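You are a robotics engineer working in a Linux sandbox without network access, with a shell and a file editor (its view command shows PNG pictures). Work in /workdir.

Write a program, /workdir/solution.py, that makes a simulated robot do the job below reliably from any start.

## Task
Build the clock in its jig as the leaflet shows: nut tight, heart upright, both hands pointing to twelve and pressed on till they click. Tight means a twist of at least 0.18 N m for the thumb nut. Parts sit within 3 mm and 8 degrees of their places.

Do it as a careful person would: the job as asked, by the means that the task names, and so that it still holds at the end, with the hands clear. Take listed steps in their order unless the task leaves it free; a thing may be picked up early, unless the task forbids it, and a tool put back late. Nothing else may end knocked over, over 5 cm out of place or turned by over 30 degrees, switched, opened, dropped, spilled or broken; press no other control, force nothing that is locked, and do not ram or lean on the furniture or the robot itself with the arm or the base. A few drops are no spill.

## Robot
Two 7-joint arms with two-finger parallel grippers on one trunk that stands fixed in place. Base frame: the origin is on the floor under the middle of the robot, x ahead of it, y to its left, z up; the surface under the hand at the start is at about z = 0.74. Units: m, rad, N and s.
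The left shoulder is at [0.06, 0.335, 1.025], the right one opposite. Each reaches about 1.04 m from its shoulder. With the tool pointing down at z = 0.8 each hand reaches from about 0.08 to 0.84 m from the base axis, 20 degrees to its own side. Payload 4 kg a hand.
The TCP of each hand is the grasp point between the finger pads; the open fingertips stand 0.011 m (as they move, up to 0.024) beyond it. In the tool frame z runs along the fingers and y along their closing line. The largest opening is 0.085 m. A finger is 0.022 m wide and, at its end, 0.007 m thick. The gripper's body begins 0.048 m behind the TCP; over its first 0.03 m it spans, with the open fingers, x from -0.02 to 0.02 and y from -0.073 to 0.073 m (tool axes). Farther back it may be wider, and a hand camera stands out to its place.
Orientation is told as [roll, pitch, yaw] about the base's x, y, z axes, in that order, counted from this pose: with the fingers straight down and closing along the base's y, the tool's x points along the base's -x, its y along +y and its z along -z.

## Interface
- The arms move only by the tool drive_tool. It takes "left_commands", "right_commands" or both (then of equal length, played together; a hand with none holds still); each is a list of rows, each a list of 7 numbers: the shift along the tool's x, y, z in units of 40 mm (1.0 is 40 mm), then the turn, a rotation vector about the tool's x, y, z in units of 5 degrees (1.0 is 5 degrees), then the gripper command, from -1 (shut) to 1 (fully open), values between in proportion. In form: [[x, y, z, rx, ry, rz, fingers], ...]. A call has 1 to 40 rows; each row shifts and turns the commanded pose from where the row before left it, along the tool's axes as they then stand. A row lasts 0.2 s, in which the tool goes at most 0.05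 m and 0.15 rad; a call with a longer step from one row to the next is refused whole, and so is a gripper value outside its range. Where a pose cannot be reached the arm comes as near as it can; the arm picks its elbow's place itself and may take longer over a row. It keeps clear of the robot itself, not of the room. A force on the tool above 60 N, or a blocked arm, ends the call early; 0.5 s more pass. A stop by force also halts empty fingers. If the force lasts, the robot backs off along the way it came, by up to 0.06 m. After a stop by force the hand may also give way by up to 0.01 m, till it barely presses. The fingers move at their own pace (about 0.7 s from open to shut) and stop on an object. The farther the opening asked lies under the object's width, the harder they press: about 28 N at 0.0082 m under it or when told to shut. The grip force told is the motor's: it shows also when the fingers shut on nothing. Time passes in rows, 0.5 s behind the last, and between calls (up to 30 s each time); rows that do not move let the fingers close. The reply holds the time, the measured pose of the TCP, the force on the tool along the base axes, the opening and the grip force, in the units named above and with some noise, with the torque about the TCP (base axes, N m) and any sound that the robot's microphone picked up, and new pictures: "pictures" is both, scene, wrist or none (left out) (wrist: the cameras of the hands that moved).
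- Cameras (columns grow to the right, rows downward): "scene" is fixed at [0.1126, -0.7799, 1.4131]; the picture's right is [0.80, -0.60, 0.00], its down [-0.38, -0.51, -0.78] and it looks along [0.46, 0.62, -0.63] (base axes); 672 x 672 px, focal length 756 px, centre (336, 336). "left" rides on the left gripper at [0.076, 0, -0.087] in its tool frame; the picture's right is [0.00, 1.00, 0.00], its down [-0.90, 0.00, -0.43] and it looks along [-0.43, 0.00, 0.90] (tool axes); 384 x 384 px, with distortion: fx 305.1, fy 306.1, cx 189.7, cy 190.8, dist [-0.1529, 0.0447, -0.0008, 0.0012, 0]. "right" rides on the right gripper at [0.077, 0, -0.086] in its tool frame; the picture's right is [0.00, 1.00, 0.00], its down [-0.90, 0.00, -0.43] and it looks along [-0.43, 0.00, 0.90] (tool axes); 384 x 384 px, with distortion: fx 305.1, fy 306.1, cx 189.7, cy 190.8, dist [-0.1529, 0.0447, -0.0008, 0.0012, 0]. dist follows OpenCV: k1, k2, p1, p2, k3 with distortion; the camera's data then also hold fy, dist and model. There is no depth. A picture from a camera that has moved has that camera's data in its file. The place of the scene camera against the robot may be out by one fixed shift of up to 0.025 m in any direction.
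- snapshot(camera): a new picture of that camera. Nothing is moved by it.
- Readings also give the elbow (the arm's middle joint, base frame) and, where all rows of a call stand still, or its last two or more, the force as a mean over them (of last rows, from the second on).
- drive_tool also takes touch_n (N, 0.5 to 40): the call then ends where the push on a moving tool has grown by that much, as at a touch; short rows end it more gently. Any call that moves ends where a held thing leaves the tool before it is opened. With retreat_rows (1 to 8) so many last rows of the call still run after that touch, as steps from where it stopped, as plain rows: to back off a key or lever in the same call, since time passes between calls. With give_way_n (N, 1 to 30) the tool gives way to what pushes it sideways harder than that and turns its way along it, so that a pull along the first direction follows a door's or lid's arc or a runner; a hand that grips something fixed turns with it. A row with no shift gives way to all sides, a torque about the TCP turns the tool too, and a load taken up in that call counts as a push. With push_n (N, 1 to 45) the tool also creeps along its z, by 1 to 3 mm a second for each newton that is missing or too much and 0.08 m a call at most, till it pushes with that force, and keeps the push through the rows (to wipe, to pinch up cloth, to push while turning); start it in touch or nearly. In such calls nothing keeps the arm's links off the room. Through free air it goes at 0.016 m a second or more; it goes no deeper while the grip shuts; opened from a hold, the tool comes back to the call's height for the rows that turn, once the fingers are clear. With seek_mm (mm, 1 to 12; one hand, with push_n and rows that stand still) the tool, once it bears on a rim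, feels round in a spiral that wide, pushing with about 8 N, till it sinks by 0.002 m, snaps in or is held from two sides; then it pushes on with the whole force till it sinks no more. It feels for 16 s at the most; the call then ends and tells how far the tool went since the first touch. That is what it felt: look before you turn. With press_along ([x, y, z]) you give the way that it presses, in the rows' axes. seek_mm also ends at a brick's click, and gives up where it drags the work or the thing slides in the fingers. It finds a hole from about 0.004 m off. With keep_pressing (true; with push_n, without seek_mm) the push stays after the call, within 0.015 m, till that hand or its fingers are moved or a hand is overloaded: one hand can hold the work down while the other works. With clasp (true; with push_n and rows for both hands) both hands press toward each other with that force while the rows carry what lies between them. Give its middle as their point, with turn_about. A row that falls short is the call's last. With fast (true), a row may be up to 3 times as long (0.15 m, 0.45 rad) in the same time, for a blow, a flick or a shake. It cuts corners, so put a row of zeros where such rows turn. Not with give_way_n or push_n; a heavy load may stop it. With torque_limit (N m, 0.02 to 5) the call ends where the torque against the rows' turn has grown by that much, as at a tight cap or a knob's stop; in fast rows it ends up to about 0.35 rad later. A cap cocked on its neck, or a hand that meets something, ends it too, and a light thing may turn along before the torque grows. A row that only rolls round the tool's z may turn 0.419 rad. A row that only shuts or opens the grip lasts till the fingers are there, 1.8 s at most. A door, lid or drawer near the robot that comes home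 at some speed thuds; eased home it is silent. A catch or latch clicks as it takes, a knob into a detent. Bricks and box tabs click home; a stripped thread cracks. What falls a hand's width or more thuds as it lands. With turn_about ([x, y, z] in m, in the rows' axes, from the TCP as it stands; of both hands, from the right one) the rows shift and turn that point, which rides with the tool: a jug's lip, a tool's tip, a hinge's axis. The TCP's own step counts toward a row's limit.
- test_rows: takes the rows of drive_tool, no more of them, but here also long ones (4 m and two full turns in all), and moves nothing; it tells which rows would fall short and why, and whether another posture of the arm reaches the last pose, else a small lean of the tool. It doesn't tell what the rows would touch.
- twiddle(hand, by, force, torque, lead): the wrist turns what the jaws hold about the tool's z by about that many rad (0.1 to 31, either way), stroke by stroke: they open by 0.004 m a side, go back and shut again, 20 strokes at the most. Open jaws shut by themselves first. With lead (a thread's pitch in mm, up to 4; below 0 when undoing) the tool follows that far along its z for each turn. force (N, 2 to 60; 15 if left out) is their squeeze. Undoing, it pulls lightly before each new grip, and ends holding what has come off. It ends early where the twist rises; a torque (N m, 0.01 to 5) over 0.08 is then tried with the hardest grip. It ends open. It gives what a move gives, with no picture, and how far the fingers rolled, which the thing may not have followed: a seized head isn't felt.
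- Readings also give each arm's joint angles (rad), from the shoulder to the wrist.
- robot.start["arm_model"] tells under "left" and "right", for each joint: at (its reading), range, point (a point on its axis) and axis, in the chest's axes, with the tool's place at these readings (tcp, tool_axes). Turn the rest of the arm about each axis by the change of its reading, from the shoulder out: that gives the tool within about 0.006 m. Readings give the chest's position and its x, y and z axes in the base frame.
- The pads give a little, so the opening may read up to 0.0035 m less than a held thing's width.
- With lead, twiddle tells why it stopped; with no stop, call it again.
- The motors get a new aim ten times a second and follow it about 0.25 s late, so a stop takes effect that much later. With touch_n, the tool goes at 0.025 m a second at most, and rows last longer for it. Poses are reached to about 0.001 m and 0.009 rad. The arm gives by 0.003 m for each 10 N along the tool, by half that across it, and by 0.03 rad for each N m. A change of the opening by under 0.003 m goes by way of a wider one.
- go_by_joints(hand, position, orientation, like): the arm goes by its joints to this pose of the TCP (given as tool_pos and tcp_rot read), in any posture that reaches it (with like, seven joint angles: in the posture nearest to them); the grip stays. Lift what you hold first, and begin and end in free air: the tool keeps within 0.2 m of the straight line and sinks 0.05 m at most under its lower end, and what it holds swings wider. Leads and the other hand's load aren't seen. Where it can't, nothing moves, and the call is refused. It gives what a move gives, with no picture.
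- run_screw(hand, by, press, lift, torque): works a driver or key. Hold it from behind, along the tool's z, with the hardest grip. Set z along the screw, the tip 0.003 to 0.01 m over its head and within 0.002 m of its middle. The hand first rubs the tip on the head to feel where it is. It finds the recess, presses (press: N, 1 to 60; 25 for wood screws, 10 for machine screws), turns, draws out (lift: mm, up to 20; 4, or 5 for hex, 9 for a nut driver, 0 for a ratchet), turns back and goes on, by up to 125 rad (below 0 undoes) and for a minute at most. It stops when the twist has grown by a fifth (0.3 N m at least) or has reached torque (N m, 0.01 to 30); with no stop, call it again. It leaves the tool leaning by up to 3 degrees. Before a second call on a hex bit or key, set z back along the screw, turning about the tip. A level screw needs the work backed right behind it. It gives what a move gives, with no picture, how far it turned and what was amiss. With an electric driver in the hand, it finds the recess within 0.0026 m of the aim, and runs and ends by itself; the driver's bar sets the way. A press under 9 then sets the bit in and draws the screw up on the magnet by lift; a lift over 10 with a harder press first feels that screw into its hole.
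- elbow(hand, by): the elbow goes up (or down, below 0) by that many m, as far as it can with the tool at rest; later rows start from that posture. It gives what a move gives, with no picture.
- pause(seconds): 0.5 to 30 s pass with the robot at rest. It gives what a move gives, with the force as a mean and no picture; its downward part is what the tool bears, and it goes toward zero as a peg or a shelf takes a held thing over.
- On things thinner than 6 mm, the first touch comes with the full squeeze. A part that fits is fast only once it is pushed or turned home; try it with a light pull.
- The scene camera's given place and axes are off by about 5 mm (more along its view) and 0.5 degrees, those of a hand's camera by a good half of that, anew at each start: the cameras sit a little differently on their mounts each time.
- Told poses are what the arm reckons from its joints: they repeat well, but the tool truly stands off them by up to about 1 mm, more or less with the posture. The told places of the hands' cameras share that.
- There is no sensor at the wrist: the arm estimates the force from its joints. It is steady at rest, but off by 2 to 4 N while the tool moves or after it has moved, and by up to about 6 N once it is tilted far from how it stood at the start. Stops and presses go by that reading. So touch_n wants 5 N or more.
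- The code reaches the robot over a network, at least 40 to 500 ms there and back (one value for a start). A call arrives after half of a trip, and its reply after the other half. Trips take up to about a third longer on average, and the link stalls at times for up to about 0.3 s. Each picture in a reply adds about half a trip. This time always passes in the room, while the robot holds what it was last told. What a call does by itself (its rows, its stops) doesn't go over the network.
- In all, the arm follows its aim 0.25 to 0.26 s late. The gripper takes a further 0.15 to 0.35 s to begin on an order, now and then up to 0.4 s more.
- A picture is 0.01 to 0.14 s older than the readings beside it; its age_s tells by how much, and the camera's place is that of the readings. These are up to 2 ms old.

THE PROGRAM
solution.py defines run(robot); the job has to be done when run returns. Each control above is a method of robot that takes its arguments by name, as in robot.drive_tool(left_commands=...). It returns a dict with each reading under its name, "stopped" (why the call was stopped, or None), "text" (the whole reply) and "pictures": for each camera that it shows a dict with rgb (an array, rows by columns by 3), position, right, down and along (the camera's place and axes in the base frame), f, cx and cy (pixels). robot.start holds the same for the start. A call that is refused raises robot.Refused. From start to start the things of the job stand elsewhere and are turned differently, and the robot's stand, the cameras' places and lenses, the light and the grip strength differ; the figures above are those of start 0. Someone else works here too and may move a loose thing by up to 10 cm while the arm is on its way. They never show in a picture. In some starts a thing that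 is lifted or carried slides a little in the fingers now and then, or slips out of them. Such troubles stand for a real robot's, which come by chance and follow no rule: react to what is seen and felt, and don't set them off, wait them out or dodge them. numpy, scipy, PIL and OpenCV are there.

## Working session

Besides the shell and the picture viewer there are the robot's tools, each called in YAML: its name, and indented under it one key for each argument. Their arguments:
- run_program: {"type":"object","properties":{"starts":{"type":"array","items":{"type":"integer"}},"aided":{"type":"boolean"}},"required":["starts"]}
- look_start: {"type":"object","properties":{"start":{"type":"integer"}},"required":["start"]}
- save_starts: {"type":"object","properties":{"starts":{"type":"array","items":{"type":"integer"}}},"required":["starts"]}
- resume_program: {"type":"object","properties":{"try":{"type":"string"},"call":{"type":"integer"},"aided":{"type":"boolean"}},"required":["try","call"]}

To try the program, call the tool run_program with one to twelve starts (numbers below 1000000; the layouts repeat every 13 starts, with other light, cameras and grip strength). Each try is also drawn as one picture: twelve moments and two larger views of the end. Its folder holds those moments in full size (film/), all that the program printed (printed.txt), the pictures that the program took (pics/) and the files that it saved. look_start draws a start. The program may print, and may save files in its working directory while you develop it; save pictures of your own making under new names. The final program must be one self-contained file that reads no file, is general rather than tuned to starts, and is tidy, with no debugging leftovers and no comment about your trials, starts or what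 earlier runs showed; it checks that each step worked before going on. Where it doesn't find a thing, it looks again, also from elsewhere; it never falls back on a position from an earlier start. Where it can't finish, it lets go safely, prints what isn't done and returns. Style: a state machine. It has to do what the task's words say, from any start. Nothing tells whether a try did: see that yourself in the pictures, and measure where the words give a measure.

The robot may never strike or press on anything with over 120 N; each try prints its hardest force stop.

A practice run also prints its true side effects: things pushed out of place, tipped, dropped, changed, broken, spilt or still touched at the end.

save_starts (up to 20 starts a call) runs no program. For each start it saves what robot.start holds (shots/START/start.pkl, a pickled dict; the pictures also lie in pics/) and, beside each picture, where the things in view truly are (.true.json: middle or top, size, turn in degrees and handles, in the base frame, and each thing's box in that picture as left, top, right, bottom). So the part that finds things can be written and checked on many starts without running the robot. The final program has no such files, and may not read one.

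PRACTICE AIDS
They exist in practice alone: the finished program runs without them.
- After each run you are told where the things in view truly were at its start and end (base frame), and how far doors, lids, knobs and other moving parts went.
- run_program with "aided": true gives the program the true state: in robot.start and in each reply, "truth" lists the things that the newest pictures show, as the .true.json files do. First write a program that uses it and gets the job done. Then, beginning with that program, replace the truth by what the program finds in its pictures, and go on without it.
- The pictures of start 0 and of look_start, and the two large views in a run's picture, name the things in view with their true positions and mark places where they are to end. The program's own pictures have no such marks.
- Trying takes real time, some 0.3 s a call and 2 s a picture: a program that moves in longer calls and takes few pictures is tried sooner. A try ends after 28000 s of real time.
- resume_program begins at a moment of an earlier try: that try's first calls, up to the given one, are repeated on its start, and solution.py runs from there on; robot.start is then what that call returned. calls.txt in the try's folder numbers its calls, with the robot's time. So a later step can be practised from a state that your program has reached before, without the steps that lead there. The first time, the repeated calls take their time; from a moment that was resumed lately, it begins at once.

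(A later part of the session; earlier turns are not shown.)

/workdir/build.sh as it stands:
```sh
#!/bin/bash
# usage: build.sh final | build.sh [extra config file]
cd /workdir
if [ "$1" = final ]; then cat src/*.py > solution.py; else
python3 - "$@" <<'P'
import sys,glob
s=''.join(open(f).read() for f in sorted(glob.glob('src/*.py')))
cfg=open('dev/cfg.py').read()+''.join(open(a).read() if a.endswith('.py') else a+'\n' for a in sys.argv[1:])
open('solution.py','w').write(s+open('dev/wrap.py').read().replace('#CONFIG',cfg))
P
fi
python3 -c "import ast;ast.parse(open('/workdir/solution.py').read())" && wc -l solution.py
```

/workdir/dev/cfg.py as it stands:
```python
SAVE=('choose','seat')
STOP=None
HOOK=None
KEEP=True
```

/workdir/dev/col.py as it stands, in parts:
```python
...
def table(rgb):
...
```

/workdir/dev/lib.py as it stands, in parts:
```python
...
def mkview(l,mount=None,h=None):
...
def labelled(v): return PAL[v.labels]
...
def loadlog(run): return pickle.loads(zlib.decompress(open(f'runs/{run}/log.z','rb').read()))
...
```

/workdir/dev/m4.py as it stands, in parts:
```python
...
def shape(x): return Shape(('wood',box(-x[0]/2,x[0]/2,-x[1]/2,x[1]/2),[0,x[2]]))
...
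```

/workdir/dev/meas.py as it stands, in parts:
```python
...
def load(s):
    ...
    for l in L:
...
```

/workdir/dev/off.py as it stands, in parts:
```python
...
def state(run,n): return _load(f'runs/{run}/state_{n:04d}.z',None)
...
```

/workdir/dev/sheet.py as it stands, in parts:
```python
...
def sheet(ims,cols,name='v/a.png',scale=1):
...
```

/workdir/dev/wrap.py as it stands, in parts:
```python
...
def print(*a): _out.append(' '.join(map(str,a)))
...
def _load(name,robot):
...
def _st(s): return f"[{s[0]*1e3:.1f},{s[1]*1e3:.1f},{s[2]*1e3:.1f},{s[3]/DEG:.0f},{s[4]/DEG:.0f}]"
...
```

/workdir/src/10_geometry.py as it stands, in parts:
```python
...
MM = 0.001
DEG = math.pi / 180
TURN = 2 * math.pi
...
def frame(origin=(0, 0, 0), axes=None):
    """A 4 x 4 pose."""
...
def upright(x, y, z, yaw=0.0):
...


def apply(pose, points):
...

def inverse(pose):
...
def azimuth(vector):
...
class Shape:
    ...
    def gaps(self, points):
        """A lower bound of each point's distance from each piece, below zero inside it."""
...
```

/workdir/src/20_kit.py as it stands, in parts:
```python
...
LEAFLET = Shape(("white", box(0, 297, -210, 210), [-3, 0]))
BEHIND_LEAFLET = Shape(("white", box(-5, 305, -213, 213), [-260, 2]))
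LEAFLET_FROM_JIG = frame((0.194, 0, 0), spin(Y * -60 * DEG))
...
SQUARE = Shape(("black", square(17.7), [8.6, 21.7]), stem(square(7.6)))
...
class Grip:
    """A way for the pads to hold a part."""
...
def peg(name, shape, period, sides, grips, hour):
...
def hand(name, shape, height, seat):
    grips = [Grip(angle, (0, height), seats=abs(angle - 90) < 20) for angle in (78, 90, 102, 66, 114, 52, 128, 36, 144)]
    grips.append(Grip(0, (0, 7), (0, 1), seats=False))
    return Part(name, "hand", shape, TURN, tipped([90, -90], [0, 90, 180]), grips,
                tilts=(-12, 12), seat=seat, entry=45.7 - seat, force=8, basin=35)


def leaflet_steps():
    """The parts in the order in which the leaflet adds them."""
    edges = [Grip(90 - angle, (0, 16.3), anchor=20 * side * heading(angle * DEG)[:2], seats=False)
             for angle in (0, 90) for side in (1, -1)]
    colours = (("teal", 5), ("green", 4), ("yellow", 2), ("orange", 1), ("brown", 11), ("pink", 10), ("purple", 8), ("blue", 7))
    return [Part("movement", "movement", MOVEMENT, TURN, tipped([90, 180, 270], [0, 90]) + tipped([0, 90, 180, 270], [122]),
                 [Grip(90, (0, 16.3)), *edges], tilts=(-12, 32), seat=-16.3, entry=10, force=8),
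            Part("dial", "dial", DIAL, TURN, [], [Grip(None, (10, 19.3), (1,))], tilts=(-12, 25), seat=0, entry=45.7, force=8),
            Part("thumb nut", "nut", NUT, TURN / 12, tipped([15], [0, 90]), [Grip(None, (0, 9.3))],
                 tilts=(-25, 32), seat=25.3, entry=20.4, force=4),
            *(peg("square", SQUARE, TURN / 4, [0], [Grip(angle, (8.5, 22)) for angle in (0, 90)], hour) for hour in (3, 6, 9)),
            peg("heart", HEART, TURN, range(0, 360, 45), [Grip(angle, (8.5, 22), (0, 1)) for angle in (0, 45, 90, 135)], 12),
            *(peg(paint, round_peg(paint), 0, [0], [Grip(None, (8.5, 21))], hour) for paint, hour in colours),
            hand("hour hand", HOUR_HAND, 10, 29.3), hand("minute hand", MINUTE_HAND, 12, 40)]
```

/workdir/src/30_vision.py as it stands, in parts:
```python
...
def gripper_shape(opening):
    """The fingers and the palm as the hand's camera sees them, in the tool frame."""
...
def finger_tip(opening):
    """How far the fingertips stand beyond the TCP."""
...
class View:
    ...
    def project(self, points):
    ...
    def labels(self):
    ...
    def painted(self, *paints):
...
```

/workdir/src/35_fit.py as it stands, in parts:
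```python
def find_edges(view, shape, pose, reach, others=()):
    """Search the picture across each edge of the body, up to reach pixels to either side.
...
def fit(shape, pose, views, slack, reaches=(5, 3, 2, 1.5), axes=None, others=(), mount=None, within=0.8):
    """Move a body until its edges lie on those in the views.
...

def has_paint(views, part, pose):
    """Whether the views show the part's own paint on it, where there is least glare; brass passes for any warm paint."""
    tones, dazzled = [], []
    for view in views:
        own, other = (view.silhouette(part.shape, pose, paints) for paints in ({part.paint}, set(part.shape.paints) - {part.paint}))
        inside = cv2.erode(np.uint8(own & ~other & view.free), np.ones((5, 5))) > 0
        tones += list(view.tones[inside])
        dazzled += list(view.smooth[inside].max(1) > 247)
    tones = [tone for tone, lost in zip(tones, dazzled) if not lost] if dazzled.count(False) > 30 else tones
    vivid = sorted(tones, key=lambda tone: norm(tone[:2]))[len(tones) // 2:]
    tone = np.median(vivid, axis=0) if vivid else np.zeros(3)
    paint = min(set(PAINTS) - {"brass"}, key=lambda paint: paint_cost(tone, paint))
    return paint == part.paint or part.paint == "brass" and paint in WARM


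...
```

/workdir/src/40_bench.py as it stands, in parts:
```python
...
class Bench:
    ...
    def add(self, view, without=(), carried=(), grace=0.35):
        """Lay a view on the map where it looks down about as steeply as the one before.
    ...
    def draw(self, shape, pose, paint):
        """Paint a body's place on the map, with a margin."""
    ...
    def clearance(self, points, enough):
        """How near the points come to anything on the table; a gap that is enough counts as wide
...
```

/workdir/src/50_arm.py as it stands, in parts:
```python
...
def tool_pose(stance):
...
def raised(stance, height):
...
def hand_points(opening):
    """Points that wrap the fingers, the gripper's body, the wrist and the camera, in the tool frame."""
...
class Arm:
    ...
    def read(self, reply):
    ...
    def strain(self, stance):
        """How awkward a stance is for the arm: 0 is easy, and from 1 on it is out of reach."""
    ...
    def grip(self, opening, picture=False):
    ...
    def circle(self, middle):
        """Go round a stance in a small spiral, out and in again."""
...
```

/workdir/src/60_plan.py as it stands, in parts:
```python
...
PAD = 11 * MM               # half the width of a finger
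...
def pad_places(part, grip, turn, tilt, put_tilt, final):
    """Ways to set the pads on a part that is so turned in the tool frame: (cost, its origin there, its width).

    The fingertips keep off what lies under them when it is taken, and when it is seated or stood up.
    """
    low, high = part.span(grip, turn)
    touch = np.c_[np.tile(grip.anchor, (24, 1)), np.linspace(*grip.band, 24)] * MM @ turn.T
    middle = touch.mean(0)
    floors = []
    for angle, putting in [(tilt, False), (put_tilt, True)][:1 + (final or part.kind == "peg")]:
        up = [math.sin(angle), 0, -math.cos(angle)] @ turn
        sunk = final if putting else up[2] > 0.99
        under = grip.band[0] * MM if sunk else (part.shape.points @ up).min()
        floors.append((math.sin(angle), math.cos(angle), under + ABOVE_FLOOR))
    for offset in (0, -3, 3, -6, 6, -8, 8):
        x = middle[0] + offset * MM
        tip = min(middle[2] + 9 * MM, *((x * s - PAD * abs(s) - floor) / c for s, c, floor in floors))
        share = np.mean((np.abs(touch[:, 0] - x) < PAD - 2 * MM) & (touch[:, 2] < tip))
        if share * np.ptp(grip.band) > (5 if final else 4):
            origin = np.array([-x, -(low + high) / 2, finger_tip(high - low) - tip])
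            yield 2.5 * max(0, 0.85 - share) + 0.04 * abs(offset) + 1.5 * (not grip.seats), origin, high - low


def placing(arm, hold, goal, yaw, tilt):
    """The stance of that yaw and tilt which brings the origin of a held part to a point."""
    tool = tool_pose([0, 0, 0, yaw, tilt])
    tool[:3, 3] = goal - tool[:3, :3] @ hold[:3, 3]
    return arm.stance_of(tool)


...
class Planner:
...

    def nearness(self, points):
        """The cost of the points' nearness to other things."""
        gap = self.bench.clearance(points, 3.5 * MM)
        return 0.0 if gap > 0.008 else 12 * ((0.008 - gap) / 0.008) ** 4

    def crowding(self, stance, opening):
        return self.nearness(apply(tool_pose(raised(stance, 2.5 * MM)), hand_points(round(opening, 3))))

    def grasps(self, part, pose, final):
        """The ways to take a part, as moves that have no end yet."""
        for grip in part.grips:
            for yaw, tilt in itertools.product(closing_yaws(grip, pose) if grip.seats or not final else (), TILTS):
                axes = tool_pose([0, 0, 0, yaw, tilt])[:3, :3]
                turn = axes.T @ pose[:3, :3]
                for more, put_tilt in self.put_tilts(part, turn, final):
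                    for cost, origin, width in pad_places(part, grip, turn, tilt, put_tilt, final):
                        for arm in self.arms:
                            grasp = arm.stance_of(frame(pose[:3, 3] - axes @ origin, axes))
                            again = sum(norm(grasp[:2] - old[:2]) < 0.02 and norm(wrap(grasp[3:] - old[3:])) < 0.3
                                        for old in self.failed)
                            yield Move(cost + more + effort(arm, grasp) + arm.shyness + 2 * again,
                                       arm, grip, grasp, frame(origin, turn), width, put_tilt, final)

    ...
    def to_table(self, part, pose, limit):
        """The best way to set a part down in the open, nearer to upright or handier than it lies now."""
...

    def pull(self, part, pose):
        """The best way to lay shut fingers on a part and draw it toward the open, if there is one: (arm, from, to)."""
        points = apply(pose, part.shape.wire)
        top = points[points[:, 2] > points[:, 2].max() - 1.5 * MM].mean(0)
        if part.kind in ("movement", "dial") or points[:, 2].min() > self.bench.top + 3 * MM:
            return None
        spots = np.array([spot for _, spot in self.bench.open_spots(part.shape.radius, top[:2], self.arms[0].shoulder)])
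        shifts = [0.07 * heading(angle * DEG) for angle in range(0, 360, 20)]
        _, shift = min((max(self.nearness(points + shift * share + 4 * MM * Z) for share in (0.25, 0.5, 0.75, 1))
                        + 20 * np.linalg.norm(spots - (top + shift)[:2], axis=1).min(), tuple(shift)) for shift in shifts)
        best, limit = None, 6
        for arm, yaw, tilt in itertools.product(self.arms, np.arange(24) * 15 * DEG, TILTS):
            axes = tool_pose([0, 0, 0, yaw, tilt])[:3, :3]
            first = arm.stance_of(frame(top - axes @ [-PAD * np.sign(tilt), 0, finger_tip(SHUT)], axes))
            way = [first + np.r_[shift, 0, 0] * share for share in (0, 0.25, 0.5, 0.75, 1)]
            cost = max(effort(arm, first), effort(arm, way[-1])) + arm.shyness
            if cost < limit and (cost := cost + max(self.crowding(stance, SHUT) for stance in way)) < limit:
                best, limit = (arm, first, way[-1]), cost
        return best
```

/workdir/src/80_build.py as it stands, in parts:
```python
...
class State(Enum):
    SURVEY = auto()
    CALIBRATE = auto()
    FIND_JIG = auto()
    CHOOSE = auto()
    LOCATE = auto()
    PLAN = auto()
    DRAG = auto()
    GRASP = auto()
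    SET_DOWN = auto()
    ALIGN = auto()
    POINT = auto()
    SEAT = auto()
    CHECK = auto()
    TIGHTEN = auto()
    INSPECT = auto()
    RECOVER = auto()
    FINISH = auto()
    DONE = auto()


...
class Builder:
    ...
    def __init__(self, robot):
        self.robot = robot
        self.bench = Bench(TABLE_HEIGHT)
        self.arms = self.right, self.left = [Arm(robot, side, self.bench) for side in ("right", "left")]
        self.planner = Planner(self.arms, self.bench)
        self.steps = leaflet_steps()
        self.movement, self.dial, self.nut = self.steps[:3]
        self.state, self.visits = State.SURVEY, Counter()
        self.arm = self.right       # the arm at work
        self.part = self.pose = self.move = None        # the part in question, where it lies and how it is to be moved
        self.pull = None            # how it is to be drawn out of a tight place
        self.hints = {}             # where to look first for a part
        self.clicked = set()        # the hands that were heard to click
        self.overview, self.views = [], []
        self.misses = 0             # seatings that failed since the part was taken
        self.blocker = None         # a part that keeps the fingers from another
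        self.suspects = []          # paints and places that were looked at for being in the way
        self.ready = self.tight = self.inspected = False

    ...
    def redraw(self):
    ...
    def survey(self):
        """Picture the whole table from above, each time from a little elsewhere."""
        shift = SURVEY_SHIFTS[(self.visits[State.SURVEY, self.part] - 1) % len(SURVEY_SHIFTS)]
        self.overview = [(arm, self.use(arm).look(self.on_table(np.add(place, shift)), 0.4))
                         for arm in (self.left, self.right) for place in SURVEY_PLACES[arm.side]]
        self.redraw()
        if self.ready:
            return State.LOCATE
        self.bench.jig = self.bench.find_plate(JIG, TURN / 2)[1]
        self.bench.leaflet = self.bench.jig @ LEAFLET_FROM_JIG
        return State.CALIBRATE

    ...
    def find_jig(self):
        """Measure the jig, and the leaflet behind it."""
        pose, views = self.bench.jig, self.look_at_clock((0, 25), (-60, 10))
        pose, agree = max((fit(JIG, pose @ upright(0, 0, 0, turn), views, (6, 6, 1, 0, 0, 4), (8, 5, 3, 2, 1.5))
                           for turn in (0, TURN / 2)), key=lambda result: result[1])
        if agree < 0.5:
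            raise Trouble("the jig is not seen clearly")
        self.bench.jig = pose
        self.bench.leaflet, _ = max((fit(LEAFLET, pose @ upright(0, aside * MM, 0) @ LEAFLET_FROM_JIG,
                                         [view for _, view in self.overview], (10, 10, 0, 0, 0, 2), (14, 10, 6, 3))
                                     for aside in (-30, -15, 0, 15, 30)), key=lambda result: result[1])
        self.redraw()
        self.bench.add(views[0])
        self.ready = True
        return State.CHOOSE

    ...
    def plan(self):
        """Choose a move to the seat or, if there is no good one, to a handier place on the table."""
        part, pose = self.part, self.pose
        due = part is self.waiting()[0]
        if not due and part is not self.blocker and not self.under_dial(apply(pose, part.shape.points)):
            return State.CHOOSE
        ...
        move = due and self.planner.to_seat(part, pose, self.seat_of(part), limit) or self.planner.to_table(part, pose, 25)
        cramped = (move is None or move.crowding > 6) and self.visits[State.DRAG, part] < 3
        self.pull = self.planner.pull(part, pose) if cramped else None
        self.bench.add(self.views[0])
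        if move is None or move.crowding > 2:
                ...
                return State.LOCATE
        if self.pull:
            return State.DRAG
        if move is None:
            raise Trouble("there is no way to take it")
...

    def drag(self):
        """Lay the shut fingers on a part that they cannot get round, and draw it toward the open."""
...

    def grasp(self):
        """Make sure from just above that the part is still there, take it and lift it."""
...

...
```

View /workdir/v/a.png

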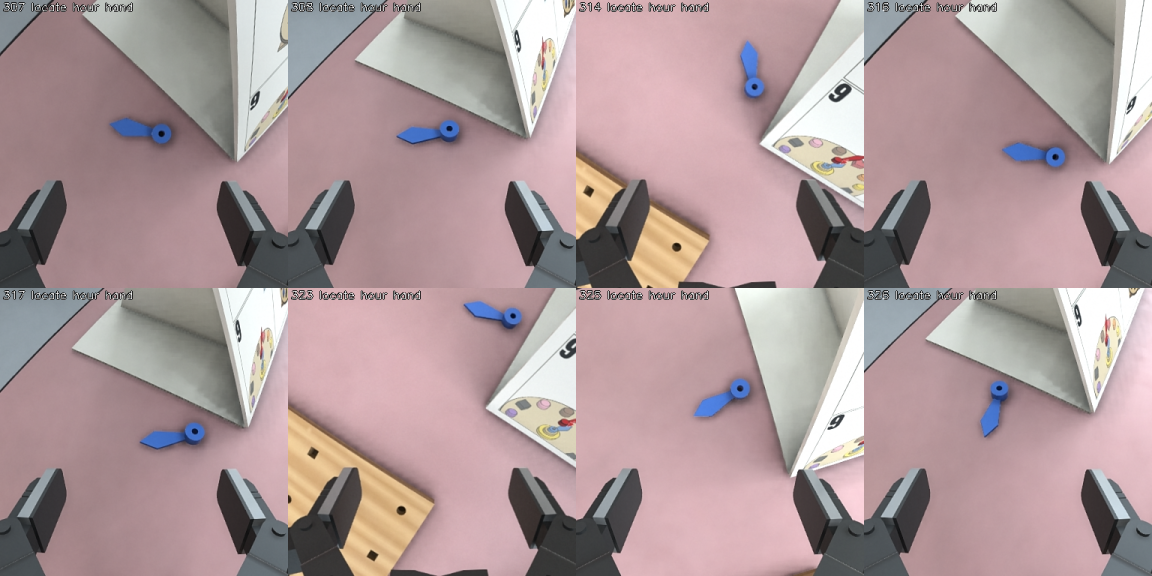

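```bash
cd /workdir && cat > /tmp/ed.py <<'E'
exec(open('/workdir/dev/ed.py').read())
between(PL,'''
    def pull(self''',None,'')
between(PL,'    def nearness(self','    def grasps(self','''    def crowding(self, stance, opening):
        """The cost of the hand's nearness to other things in a stance."""
        gap = self.bench.clearance(apply(tool_pose(raised(stance, 2.5 * MM)), hand_points(round(opening, 3))), 3.5 * MM)
        return 0.0 if gap > 0.008 else 12 * ((0.008 - gap) / 0.008) ** 4

''')
sub(BU,"    DRAG = auto()\n","")
sub(BU,'''        cramped = (move is None or move.crowding > 6) and self.visits[State.DRAG, part] < 3
        self.pull = self.planner.pull(part, pose) if cramped else None
''','')
sub(BU,'''        if self.pull:
            return State.DRAG
''','')
between(BU,'    def drag(self)','    def grasp(self)','')
sub(BU,'''        self.pull = None            # how it is to be drawn out of a tight place
''','')
between(PL,'    for offset in (0, -3','def placing','''    for offset in (0, -3, 3, -6, 6, -8, 8):
        x = middle[0] + offset * MM
        tip = min(middle[2] + 9 * MM, *((x * s - PAD * abs(s) - floor) / c for s, c, floor in floors))
        share, rim = (np.mean((np.abs(touch[:, 0] - x) < PAD - margin) & (touch[:, 2] < tip)) for margin in (2 * MM, 0))
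        firm = share * np.ptp(grip.band) > (5 if final else 4)
        if firm or not final and rim * np.ptp(grip.band) > 3.5:     # a corner of the pads will do in a tight place
            origin = np.array([-x, -(low + high) / 2, finger_tip(high - low) - tip])
            yield 2.5 * max(0, 0.85 - share) + 0.04 * abs(offset) + 1.5 * (not grip.seats) + 4 * (not firm), origin, high - low


''')
sub(K,'''    grips.append(Grip(0, (0, 7), (0, 1), seats=False))
''','''    grips += [Grip(angle, (2.5, height), seats=False) for angle in (0, 12, 168, 24, 156)]       # one finger over the blade
    grips.append(Grip(0, (0, 7), (0, 1), seats=False))
''')
E
python3 /tmp/ed.py
cat > /tmp/a.py <<'E'
exec(open('dev/off.py').read())
b=state('017_start36',306)
part=b.steps[-2]; pose=upright(0.8586,0.095,0.74,33.5*DEG)
b.bench.draw(part.shape,pose,'table')
t=time.time(); m=b.planner.to_table(part,pose,25); print(time.time()-t, m.cost,m.crowding,m.grip,m.arm.side,_st(m.grasp),_st(m.put),m.opening,np.round(m.hold[:3,3]*1e3,1))
R=[]
for m in b.planner.grasps(part,pose,False):
    if m.cost<25:
        op=m.width+0.005
        pts=apply(tool_pose(raised(m.grasp,2.5*MM)),hand_points(round(op,3)))
        g=BEHIND_LEAFLET.gaps(apply(inverse(b.bench.leaflet),pts))[:,0]
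        selfg=min(gripper_shape(round(o,3)).gaps(apply(m.hold,part.shape.wire)).min()-gg for o,gg in ((op,MM),(m.width+3*MM,0)))
        R.append((m.cost+b.planner.crowding(m.grasp,op),m.cost,m.arm.side,m.grip.angle,m.grip.band,np.round(m.grasp[3:]/DEG),round(m.arm.strain(m.grasp),2),round(g.min()*1e3,1),np.round(hand_points(round(op,3))[g.argmin()]*1e3),round(selfg*1e3,1)))
R.sort(key=lambda r:r[0])
for r in R[:14]: print(round(r[0],1),round(r[1],1),*r[2:])
E
python3 /tmp/a.py
```

```text
0.6460831165313721 10.032279902017653 5.371010825924249 Grip(angle=0, band=(2.5, 10), pieces=(0,), anchor=(0, 0), seats=False) left [854.0,101.9,769.9,124,38] [470.0,8.3,769.9,90,38] 0.020900000000000002 [-11.8  -0.   28.7]
8.2 8.0 left 168 (2.5, 10) [112.  45.] 0.61 9.0 [11. 18. 24.] 1.7
8.3 3.2 left 0 (2.5, 10) [124.  38.] 0.0 5.5 [11. 18. 24.] 0.8
9.2 7.4 left 0 (2.5, 10) [124.  45.] 0.0 7.0 [11. 18. 24.] 0.8
11.4 4.4 left 0 (2.5, 10) [303. -35.] 0.81 5.0 [-11. -18.  24.] 0.8
11.5 7.4 left 12 (2.5, 10) [135.  45.] 0.14 5.9 [11. 18. 24.] -0.4
12.4 12.2 left 168 (2.5, 10) [112.  45.] 0.61 9.0 [11. 18. 24.] 1.7
12.9 8.4 left 0 (0, 7) [304. -35.] 0.77 5.7 [-11. -37.  20.] 1.7
13.5 11.6 left 0 (2.5, 10) [124.  45.] 0.0 7.0 [11. 18. 24.] 0.8
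15.4 8.4 left 0 (2.5, 10) [303. -35.] 0.81 5.0 [-11. -18.  24.] 0.8
15.7 11.7 left 12 (2.5, 10) [135.  45.] 0.14 5.9 [11. 18. 24.] -0.4
16.9 12.4 left 0 (0, 7) [304. -35.] 0.77 5.7 [-11. -37.  20.] 1.7
28.7 3.2 left 12 (2.5, 10) [136.  38.] 0.0 2.3 [ 15.  40. -13.] -0.4
41.3 3.5 left 0 (2.5, 10) [124.  32.] 0.49 1.3 [ 97.  -8. -73.] 0.7
84.7 8.1 left 24 (2.5, 10) [147.  45.] 0.67 -0.7 [ 15.  40. -13.] 0.9
```

```bash
cd /workdir && sed -i 's/Grip(angle, (2.5, height), seats=False) for angle in (0, 12, 168, 24, 156)\]     /Grip(angle, (3, height), seats=False) for angle in (0, 12, 168, 24, 156)]     /' src/20_kit.py && cat > dev/feas.py <<'E'
exec(open('/workdir/dev/off.py').read())
from multiprocessing import Pool
b=state('017_start36',306); b.bench.labels[:]=0; b.bench.distances=None
print('leaflet edge y',b.bench.leaflet[1,3]+0.21,'foot x',b.bench.leaflet[0,3])
def cost(a):
    k,x,y,yaw=a; part=b.steps[k]; pose=upright(x,y,0.74,yaw*DEG)
    best=math.inf
    for m in sorted(b.planner.grasps(part,pose,False),key=lambda m:m.cost):
        if m.cost>=min(best,25): break
        c=m.cost+b.planner.crowding(m.grasp,m.width+0.005)
        if c<best and all(gripper_shape(round(o,3)).gaps(apply(m.hold,part.shape.wire)).min()>=g for o,g in ((m.width+5*MM,MM),(m.width+3*MM,0))): best=c
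    return best
ys=(0.085,0.095,0.11,0.14,0.2,0.4)
with Pool(4) as P:
  for k,yaws in ((3,(0,22,45,67)),(6,(0,45,90,135)),(2,(0,)),(7,(0,)),(15,range(0,360,45))):
    print(b.steps[k].name,ys)
    for x in (0.82,0.86,0.9):
        print(x,' | '.join(''.join('#' if c>23 else str(min(9,int(c))) for c in P.map(cost,[(k,x,y,a) for a in yaws])) for y in ys))
E
nproc; time python3 dev/feas.py; python3 - <<'E'
import json,glob
mx=[]
for s in range(13):
    P={}
    for f in glob.glob(f'/workdir/shots/{s}/pics/*.true.json'):
        T=json.load(open(f)); T=T if isinstance(T,list) else T.get('things',T)
        for t in T: P[(t['name'],round(t['centre'][0],2),round(t['centre'][1],2))]=t
    print(s,[k for k in P if k[1]>0.79])
E
```

```text
2
leaflet edge y 0.06390114558286483 foot x 0.79459930291309
square peg at 3 (0.085, 0.095, 0.11, 0.14, 0.2, 0.4)
0.82 #4## | #118 | 0100 | 0000 | 0000 | 0000
0.86 #9## | #12# | #111 | 1100 | 0010 | 0010
0.9 #### | ##2# | ##1# | ##11 | 0110 | 0011
heart peg at 12 (0.085, 0.095, 0.11, 0.14, 0.2, 0.4)
0.82 9#9# | 1111 | 0000 | 0000 | 0000 | 0000
0.86 #### | 2324 | 1111 | 0000 | 0000 | 0000
0.9 #### | 2324 | 1111 | 1111 | 0000 | 0000
thumb nut (0.085, 0.095, 0.11, 0.14, 0.2, 0.4)
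0.82 # | 1 | 1 | 0 | 0 | 0
0.86 # | 4 | 1 | 1 | 1 | 0
0.9 # | 4 | 1 | 1 | 1 | 1
teal peg at 5 (0.085, 0.095, 0.11, 0.14, 0.2, 0.4)
0.82 4 | 1 | 1 | 0 | 0 | 0
0.86 # | 1 | 1 | 1 | 0 | 0
0.9 # | 2 | 1 | 1 | 1 | 1
hour hand (0.085, 0.095, 0.11, 0.14, 0.2, 0.4)
0.82 #####9## | 44227422 | 13211321 | 02200220 | 00200020 | 00200020
0.86 ######## | 49329932 | 24212421 | 13211321 | 01210121 | 01210121
0.9 ######## | 4#429#42 | 39315931 | 27212721 | 11211121 | 11311131
0 [('round peg', 0.84, 0.16), ('hour hand', 0.86, 0.07)]
1 [('round peg', 0.8, 0.3), ('round peg', 0.8, 0.1)]
2 [('round peg', 0.84, 0.27), ('square peg', 0.8, 0.09), ('square peg', 0.93, 0.38)]
3 []
4 [('square peg', 0.81, 0.19), ('square peg', 0.81, 0.12)]
5 []
6 [('thumb nut', 0.88, -0.01)]
7 [('round peg', 0.86, 0.12)]
8 [('square peg', 0.82, 0.0)]
9 [('round peg', 0.81, 0.2)]
10 [('square peg', 0.81, 0.22), ('hour hand', 0.87, 0.1)]
11 [('round peg', 0.81, -0.04), ('heart peg', 0.86, 0.06)]
12 [('round peg', 0.87, 0.07)]
real	0m40.056s
user	1m6.126s
sys	0m0.356s
```

```bash
cd /workdir && cat > /tmp/ed.py <<'E'
exec(open('/workdir/dev/ed.py').read())
sub(K,'''            *(peg("square", SQUARE, TURN / 4, [0], [Grip(angle, (8.5, 22)) for angle in (0, 90)], hour) for hour in (3, 6, 9)),
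''','''            *(peg("square", SQUARE, TURN / 4, [0], square_grips, hour) for hour in (3, 6, 9)),
''')
sub(K,'''    colours = (("teal", 5)''','''    square_grips = [Grip(angle, (8.5, 22), seats=angle % 90 == 0) for angle in (0, 90, 45, 135, 23, 67, 113, 157)]
    colours = (("teal", 5)''')
E
python3 /tmp/ed.py
cat > /tmp/a.py <<'E'
exec(open('dev/off.py').read())
R=[];S={}
for r in sorted(glob.glob('runs/01[567]_*')):
    fs=sorted(glob.glob(r+'/state_*.z'))
    if not fs: continue
    b=_load(fs[0],None); k=int(r.split('start')[1])
    d=inverse(b.bench.jig)@b.bench.leaflet
    R.append((k%13,r[5:],np.round(d[:2,3]*1e3,1),round(azimuth(d[:3,1])/DEG-90,1),np.round(b.bench.leaflet[:2,3]*1e3,1)))
    S[r[5:]]=(b.bench.jig,b.bench.leaflet,[v for _,v in b.overview])
for x in sorted(R,key=lambda x:x[0]): print(*x)
E
python3 /tmp/a.py
```

```text
0 015_start0 [194.  -20.9] 0.7 [ 808.7 -203.3]
0 017_start39 [194.  -21.1] 0.4 [ 808.2 -201.3]
1 017_start40 [185.9  18.6] 0.7 [ 800.5 -160.1]
2 015_start2 [182.  -29.7] 1.0 [847.4 -59.3]
2 016_start2 [183.6 -27. ] 1.4 [848.7 -58.2]
2 017_start41 [183.3 -31.4] 1.1 [847.4 -61.6]
3 016_start3 [199.   0.] -0.2 [ 812.3 -279.7]
3 017_start42 [199.  -16.7] -0.0 [ 812.5 -297.1]
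4 017_start43 [198.8  10.4] -0.0 [ 812.3 -167.9]
5 015_start5 [183.1  -7.7] 1.3 [ 798.4 -138.9]
5 016_start18 [184.3 -20.1] 1.3 [ 798.  -150.7]
5 017_start44 [186.  -12.1] 0.2 [ 799.6 -140.8]
6 015_start6 [191.5 -15.9] -0.5 [ 805.7 -295. ]
6 016_start19 [191.5 -16.5] -0.3 [ 806.5 -295.2]
7 015_start7 [198.4   1.3] 0.5 [ 813.2 -179.6]
7 016_start7 [198.5  10.5] 0.2 [ 813.5 -170.1]
7 017_start33 [199.5  11.2] -0.2 [ 812.7 -169.3]
8 016_start8 [199.2 -24.3] -0.4 [ 813.4 -303.1]
8 017_start34 [199.2 -21.1] -0.0 [ 815.2 -302.2]
9 015_start9 [198.4   7.3] 1.2 [812.8 -75.6]
9 016_start9 [198.  -10.3] 0.5 [812.6 -90.5]
9 017_start35 [200.    8.4] 0.0 [815.1 -74. ]
10 015_start10 [178.8  31.8] 0.4 [ 794.3 -154.3]
10 016_start10 [179.9  29.4] 0.3 [ 794.9 -154. ]
10 017_start36 [181.4  34.1] -0.1 [ 794.6 -146.1]
11 015_start11 [199.   -1.1] -0.1 [ 812.2 -280.4]
11 017_start37 [198.7   2. ] 1.2 [ 814.  -282.5]
12 015_start12 [195.1  -8.8] 0.2 [ 808.6 -189.5]
12 017_start38 [194.6  -8.2] 0.5 [ 809.2 -190.1]
```

```bash
cd /workdir && cat > /tmp/a.py <<'E'
exec(open('dev/off.py').read())
ims=[]
for run in ('016_start3','015_start5','016_start9','017_start36'):
    b=_load(sorted(glob.glob(f'runs/{run}/state_*.z'))[0],None)
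    k=0
    for _,v in b.overview:
        loc,n,px,w=find_edges(v,LEAFLET,b.bench.leaflet,3)
        if len(loc)<6: continue
        im=v.rgb.astype(np.uint8).copy()
        for u in v.project(apply(b.bench.leaflet,loc)): cv2.circle(im,tuple(int(q) for q in u.round()),1,(255,0,0),-1)
        cv2.putText(im,run,(3,375),0,0.5,(0,0,0),2)
        ims.append(im[:256]); k+=1
        if k==3: break
    while len(ims)%3: ims.append(ims[0]*0)
sheet(ims,3)
E
python3 /tmp/a.py
```

```text
(no output)
```

View /workdir/v/a.png

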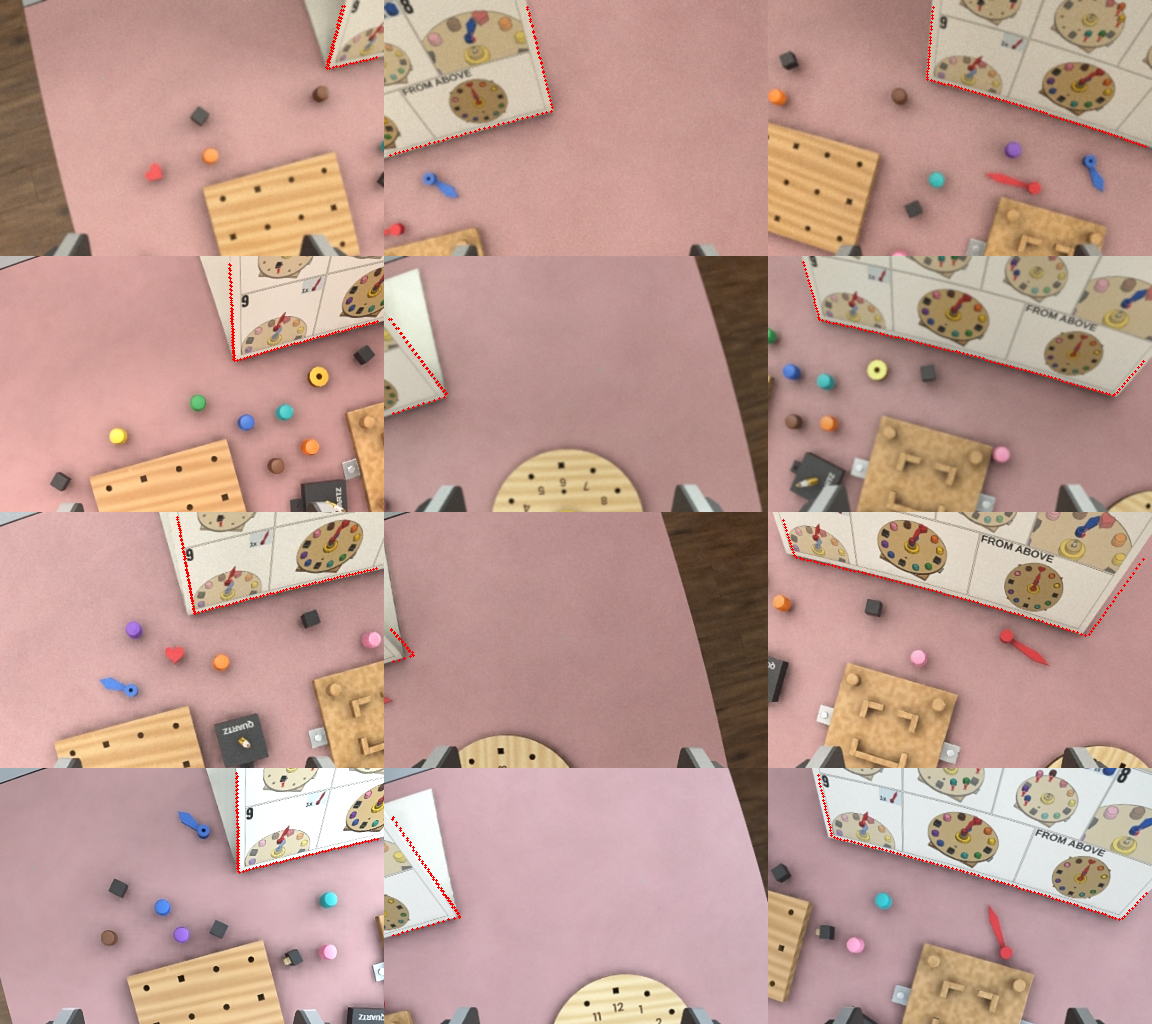

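```bash
cd /workdir && cat > /tmp/ed.py <<'E'
exec(open('/workdir/dev/ed.py').read())
sub(F,'''def has_paint(''','''def find_leaflet(jig, views):
    """The pose of the leaflet behind the jig: its foot by its edge, its sides by where its stand hides the table."""
    pose, _ = fit(LEAFLET, jig @ LEAFLET_FROM_JIG, views, (10, 0, 0, 0, 0, 2), (14, 10, 6, 3))
    slopes = [length * MM * way for length in range(4, 64, 4) for way in (pose[:3, 0], np.cross(pose[:3, 1], Z))]
    shifts, bare = np.arange(-60, 61) * MM, []
    for half in (207 * MM, 213 * MM):
        points = pose[:3, 3] + slopes + (shifts[:, None, None, None] + [[[-half]], [[half]]]) * pose[:3, 1]
        pixels = [np.float32(view.project(points.reshape(len(shifts), -1, 3))) for view in views]
        bare.append(sum(cv2.remap(np.uint8(view.painted("table")), *seen.transpose(2, 0, 1), cv2.INTER_NEAREST).sum(1)
                        for view, seen in zip(views, pixels)))
    return frame(shifts[np.argmax(bare[1] - 2.0 * bare[0])] * pose[:3, 1]) @ pose


def has_paint(''')
between(BU,'        self.bench.jig = pose\n        self.bench.leaflet, _','        self.redraw()\n        self.bench.add(views[0])','''        self.bench.jig, self.bench.leaflet = pose, find_leaflet(pose, [view for _, view in self.overview])
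''')
E
python3 /tmp/ed.py
cat > /tmp/a.py <<'E'
exec(open('dev/off.py').read())
R=[];S={}
for r in sorted(glob.glob('runs/01[567]_*')):
    fs=sorted(glob.glob(r+'/state_*.z'))
    if not fs: continue
    b=_load(fs[0],None); k=int(r.split('start')[1])
    d=inverse(b.bench.jig)@b.bench.leaflet
    t=time.time(); p=find_leaflet(b.bench.jig,[v for _,v in b.overview]); t=time.time()-t
    R.append((k%13,r[5:],np.round(b.bench.leaflet[:2,3]*1e3,1),np.round(p[:2,3]*1e3,1),round(azimuth(p[:3,1])/DEG-90,1),round(t,1)))
for x in sorted(R,key=lambda x:x[0]): print(*x)
E
python3 /tmp/a.py
```

```text
0 015_start0 [ 808.7 -203.3] [ 808.7 -203.2] 0.3 0.1
0 017_start39 [ 808.2 -201.3] [ 808.5 -201.5] 0.3 0.1
1 017_start40 [ 800.5 -160.1] [ 800.4 -158.6] 1.5 0.1
2 015_start2 [847.4 -59.3] [847.5 -60.8] 1.3 0.1
2 016_start2 [848.7 -58.2] [848.7 -60.9] 1.1 0.1
2 017_start41 [847.4 -61.6] [847.5 -61.7] 0.9 0.1
3 016_start3 [ 812.3 -279.7] [ 812.3 -278.6] 0.1 0.1
3 017_start42 [ 812.5 -297.1] [ 812. -280.] 0.6 0.1
4 017_start43 [ 812.3 -167.9] [ 812.2 -177.3] 0.2 0.1
5 015_start5 [ 798.4 -138.9] [ 798.7 -137.8] 1.2 0.1
5 016_start18 [ 798.  -150.7] [ 798.  -137.4] 1.0 0.1
5 017_start44 [ 799.6 -140.8] [ 798.7 -140.1] 0.2 0.1
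6 015_start6 [ 805.7 -295. ] [ 806.1 -294.1] -0.2 0.1
6 016_start19 [ 806.5 -295.2] [ 807.1 -295.1] 0.1 0.1
7 015_start7 [ 813.2 -179.6] [ 813.7 -179.1] 0.1 0.1
7 016_start7 [ 813.5 -170.1] [ 813.6 -178.7] 0.1 0.1
7 017_start33 [ 812.7 -169.3] [ 812.4 -178.3] -0.1 0.1
8 016_start8 [ 813.4 -303.1] [ 813.5 -278.5] 0.8 0.1
8 017_start34 [ 815.2 -302.2] [ 814.6 -279.7] 0.4 0.1
9 015_start9 [812.8 -75.6] [814.3 -79.7] -1.1 0.1
9 016_start9 [812.6 -90.5] [812.3 -79.8] 0.1 0.1
9 017_start35 [815.1 -74. ] [815.2 -79.2] -1.0 0.1
10 015_start10 [ 794.3 -154.3] [ 794.7 -142. ] -1.4 0.1
10 016_start10 [ 794.9 -154. ] [ 795.1 -141.8] -0.8 0.1
10 017_start36 [ 794.6 -146.1] [ 794.5 -146.3] 0.1 0.1
11 015_start11 [ 812.2 -280.4] [ 812.3 -278.2] 0.2 0.1
11 017_start37 [ 814.  -282.5] [ 811.2 -280.4] -1.0 0.1
12 015_start12 [ 808.6 -189.5] [ 808.6 -197.8] 0.0 0.1
12 017_start38 [ 809.2 -190.1] [ 809.3 -197.8] 0.3 0.1
```

```bash
cd /workdir && ./build.sh "RESUME=('017_start36',306)"
```

```text
2038 solution.py
```

resume_program:
  try: "017_start36"
  call: 306
  aided: false

```text
start 36: the program ran to its end; ended at 1459 s after 81 calls; force stops 0; side effects: none; picture: runs/019_start36/film.png
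truly, at the start (base frame, m): clock movement middle [0.537, -0.049, 0.771], turned 71.0 degrees; clock dial middle [0.569, -0.53, 0.749], turned -95.0 degrees; round peg middle [0.772, 0.172, 0.752], turned 177.0 degrees; heart peg middle [0.439, 0.149, 0.751], turned 32.0 degrees; round peg middle [0.493, -0.126, 0.752], turned 98.0 degrees; round peg middle [0.661, -0.019, 0.752], turned 175.0 degrees; square peg middle [0.727, 0.111, 0.751], turned 48.0 degrees; round peg middle [0.727, -0.039, 0.752], turned -63.0 degrees; round peg middle [0.447, -0.05, 0.752], turned 5.0 degrees; square peg middle [0.666, 0.029, 0.749], turned -168.0 degrees; round peg middle [0.753, 0.249, 0.752], turned 44.0 degrees; square peg middle [0.811, 0.221, 0.751], turned -40.0 degrees; round peg middle [0.481, 0.102, 0.752], turned 117.0 degrees; round peg middle [0.732, 0.158, 0.752], turned 7.0 degrees; thumb nut middle [0.567, 0.281, 0.744], turned 5.0 degrees; hour hand middle [0.874, 0.105, 0.745], turned -57.0 degrees
truly, at the end (base frame, m): clock dial middle [0.614, -0.18, 0.775], turned -90.0 degrees; round peg middle [0.545, -0.14, 0.779], turned 147.0 degrees; heart peg middle [0.694, -0.18, 0.778], turned -90.0 degrees; round peg middle [0.654, -0.249, 0.779], turned 83.0 degrees; round peg middle [0.655, -0.111, 0.779], turned 173.0 degrees; square peg middle [0.535, -0.18, 0.778], turned 91.0 degrees; round peg middle [0.545, -0.22, 0.779], turned -76.0 degrees; round peg middle [0.684, -0.22, 0.779], turned -11.0 degrees; square peg middle [0.615, -0.1, 0.778], turned -180.0 degrees; round peg middle [0.684, -0.14, 0.779], turned 13.0 degrees; square peg middle [0.614, -0.26, 0.778], turned -90.0 degrees; round peg middle [0.574, -0.249, 0.779], turned 87.0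 degrees; round peg middle [0.575, -0.111, 0.779], turned -24.0 degrees; thumb nut middle [0.614, -0.18, 0.789], turned -58.0 degrees; hour hand middle [0.633, -0.179, 0.8], turned -89.0 degrees; minute hand middle [0.527, -0.348, 0.747], turned 49.0 degrees
GRASP hour hand: the fingers closed to 14 mm on it
Not done: fit the minute hand
calls 387 cpu 16 built 16
```

```bash
cd /workdir && head -50 runs/019_start36/debug.txt | cut -c1-200
```

```text
#306 t0 locate hour hand (4)
   #308 search hour hand (858.8,94.8,740.0 yaw33.4 lean0.0) iou 0.94 ag 0.99 paint True 0.8s
#308 t1191.3 plan hour hand (12)
   cost 15.19 left grasp[871.8,109.6,764.9,303,-35] put[489.1,-5.0,764.9,240,-35] w54.0 op59.0 final False 0.5s
#308 t1191.3 grasp hour hand (13)
   #309 fit HOUR_HAND (858.5,95.5,739.9 yaw33.5 lean0.0) ag 0.98 d[-0.3  0.7 -0.1] w[-0. -0.  0.]
GRASP hour hand: the fingers closed to 14 mm on it
#311 t1209.8 recover hour hand (34)
#314 t1219.5 locate hour hand (46)
   #316 search hour hand (880.1,98.1,740.0 yaw14.4 lean0.0) iou 0.93 ag 0.93 paint True 0.8s
#316 t1225.4 plan hour hand (54)
   cost 6.76 left grasp[870.1,106.4,766.5,140,45] put[458.8,-6.5,766.5,210,45] w15.9 op20.9 final False 0.5s
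#316 t1225.4 grasp hour hand (54)
   #317 fit HOUR_HAND (879.8,98.5,740.0 yaw14.2 lean0.0) ag 1.00 d[-0.3  0.4  0. ] w[-0.  -0.  -0.2]
   #319 fit HOUR_HAND (881.8,98.3,740.0 yaw15.9 lean0.3) ag 0.42 d[ 2.  -0.4  0. ] w[-0.   0.   1.4]
   #319 fit HOUR_HAND (881.7,98.3,740.0 yaw14.5 lean0.3) ag 0.41 d[ 1.9 -0.4  0. ] w[-0.   0.   7.1]
   #319 fit HOUR_HAND (881.8,98.3,740.0 yaw25.4 lean0.3) ag 0.56 d[ 2.  -0.4  0. ] w[-0.  0.  4.]
   #319 fit HOUR_HAND (881.7,98.2,740.0 yaw0.4 lean0.3) ag 0.49 d[ 1.9 -0.4  0. ] w[-0.   0.  -0.1]
   #319 fit HOUR_HAND (882.1,98.5,740.0 yaw29.6 lean0.3) ag 0.89 d[ 2.3 -0.1  0. ] w[-0.   0.   1.1]
   opening 14.4 tool-put 
#320 t1241.1 set_down hour hand (74)
   #322 hold d[ 0.8  1.  -0.2] w[ 0.6  2.9 -0.6] lean 3 ag 0.99 0.6s 
#325 t1259.8 locate hour hand (108)
   #328 search hour hand (471.4,1.7,740.0 yaw99.7 lean0.0) iou 0.94 ag 0.99 paint True 0.7s
#328 t1270.8 plan hour hand (121)
   cost 0.10 right grasp[471.4,1.7,765.8,-92,0] put[615.0,-179.9,819.8,-193,0] w15.9 op24.9 final True 0.1s
#328 t1270.8 grasp hour hand (122)
   #329 fit HOUR_HAND (471.5,1.3,740.0 yaw99.9 lean0.0) ag 0.92 d[ 0.2 -0.4 -0. ] w[ 0.  -0.   0.3]
   #331 fit HOUR_HAND (470.2,1.9,740.2 yaw98.6 lean0.3) ag 0.95 d[-0.7  0.5  0. ] w[ 0.   0.  -1.8]
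   #331 fit HOUR_HAND (469.9,1.9,740.2 yaw94.5 lean0.3) ag 0.55 d[-0.9  0.6  0. ] w[ 0.  -0.   1.1]
   #331 fit HOUR_HAND (470.6,2.0,740.2 yaw103.0 lean0.3) ag 0.50 d[-0.3  0.6  0. ] w[ 0.   0.  -4.4]
   #331 fit HOUR_HAND (470.1,2.0,740.2 yaw86.4 lean0.3) ag 0.34 d[-0.7  0.6  0. ] w[-0. -0.  0.]
   #331 fit HOUR_HAND (470.2,1.9,740.2 yaw113.9 lean0.3) ag 0.34 d[-0.7  0.6  0. ] w[ 0.   0.  -0.4]
   opening 15.3 tool-put 
#332 t1282.1 align hour hand (136)
   #333 hold d[-0.2  1.5 -0.7] w[ 0.  -0.7  0. ] lean 1 ag 0.97 0.7s 
   #333 fit DIAL (613.0,-180.3,765.7 yaw-0.6 lean0.0) ag 0.95 d[-2.  -0.4  1. ] w[ 0.  0. -0.]
#334 t1289.2 point hour hand (150)
   #336 hold d[ 0.2 -0.   0.1] w[ 0.   0.1 -0.2] lean 0 ag 0.97 0.7s 
#336 t1295.5 seat hour hand (165)
   #337 t1299.0 drive_tool {'touch_n': 6} [ 613.4 -179.   820.7] F [-0.3, 0.3, 0.6] op 0.0153 heard: snap | stopped in row 8 (right): TOUCH
   #338 t1300.6 drive_tool {'push_n': 8} [ 613.5 -178.9  820.6] F [-3.8, -0.5, 8.4] op 0.0153 
   opening 15.3 tool-put [0.3 0.7 1.1]
#338 t1300.6 check hour hand (181)
   #340 fit DIAL (613.6,-180.5,765.8 yaw-0.5 lean0.0) ag 0.93 d[ 0.6 -0.3  0.1] w[0.  0.  0.1]
   #340 fit HOUR_HAND (613.6,-180.2,796.4 yaw0.7 lean0.0) ag 0.97 d[-0.   0.4  1.3] w[0.  0.  1.2]
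#340 t1304.9 locate minute hand (189)
#340 t1304.9 survey minute hand (189)
#350 t1337.9 locate minute hand (228)
#351 t1341.7 survey minute hand (233)
```

```bash
cd /workdir && grep -n "minute" runs/017_start36/debug.txt | cut -c1-160 | head; sed -n 50,80p runs/019_start36/debug.txt | cut -c1-160; cat > /tmp/a.py <<'E'
exec(open('dev/off.py').read())
b=state('017_start36',306)
L={l['n']:l for l in loadlog('019_start36')}
MT={a.side:a.mount for a in b.arms}
p=np.array([0.527,-0.348,0.747])
ims=[]
for n in L:
        v=mkview(L[n],MT[list(L[n]['pictures'])[0]])
        u=v.project(p)
        if (u>20).all() and (u<364).all():
            u=u.astype(int)
            M=np.float32([[1.5,0,-(u[0]-50)*1.5],[0,1.5,-(u[1]-50)*1.5]])
            a=cv2.warpAffine(v.rgb,M,(150,150)).astype(np.uint8); c=cv2.warpAffine(labelled(v),M,(150,150),flags=cv2.INTER_NEAREST)
            cv2.putText(a,str(n),(2,12),0,0.4,(0,0,0),1)
            ims.append(np.vstack([a,c]))
print(len(ims))
sheet(ims[:16],8)
E
python3 /tmp/a.py
```

```text
14:#23 t89.2 locate minute hand (98)
15:   #25 search minute hand (705.1,-211.3,740.0 yaw34.8 lean0.0) iou 0.93 ag 0.96 paint True 0.7s
16:#25 t96.1 plan minute hand (106)
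18:#25 t96.1 grasp minute hand (107)
26:#29 t108.7 set_down minute hand (121)
30:#34 t123.7 locate minute hand (142)
31:   #36 search minute hand (361.7,40.7,753.1 yaw42.5 lean171.0) iou 0.84 ag 0.79 paint True 1.0s
32:#36 t128.8 plan minute hand (148)
67:#71 t241.5 locate minute hand (293)
68:   #73 search minute hand (326.5,54.0,759.2 yaw-48.0 lean169.3) iou 0.79 ag 0.65 paint True 0.9s
#351 t1341.7 survey minute hand (233)
#362 t1375.2 locate minute hand (271)
#363 t1379.5 survey minute hand (277)
#374 t1415.5 locate minute hand (317)
#375 t1419.0 survey minute hand (321)
#385 t1451.6 locate minute hand (357)
#386 t1455.5 finish minute hand (361)
Not done: fit the minute hand
18
```

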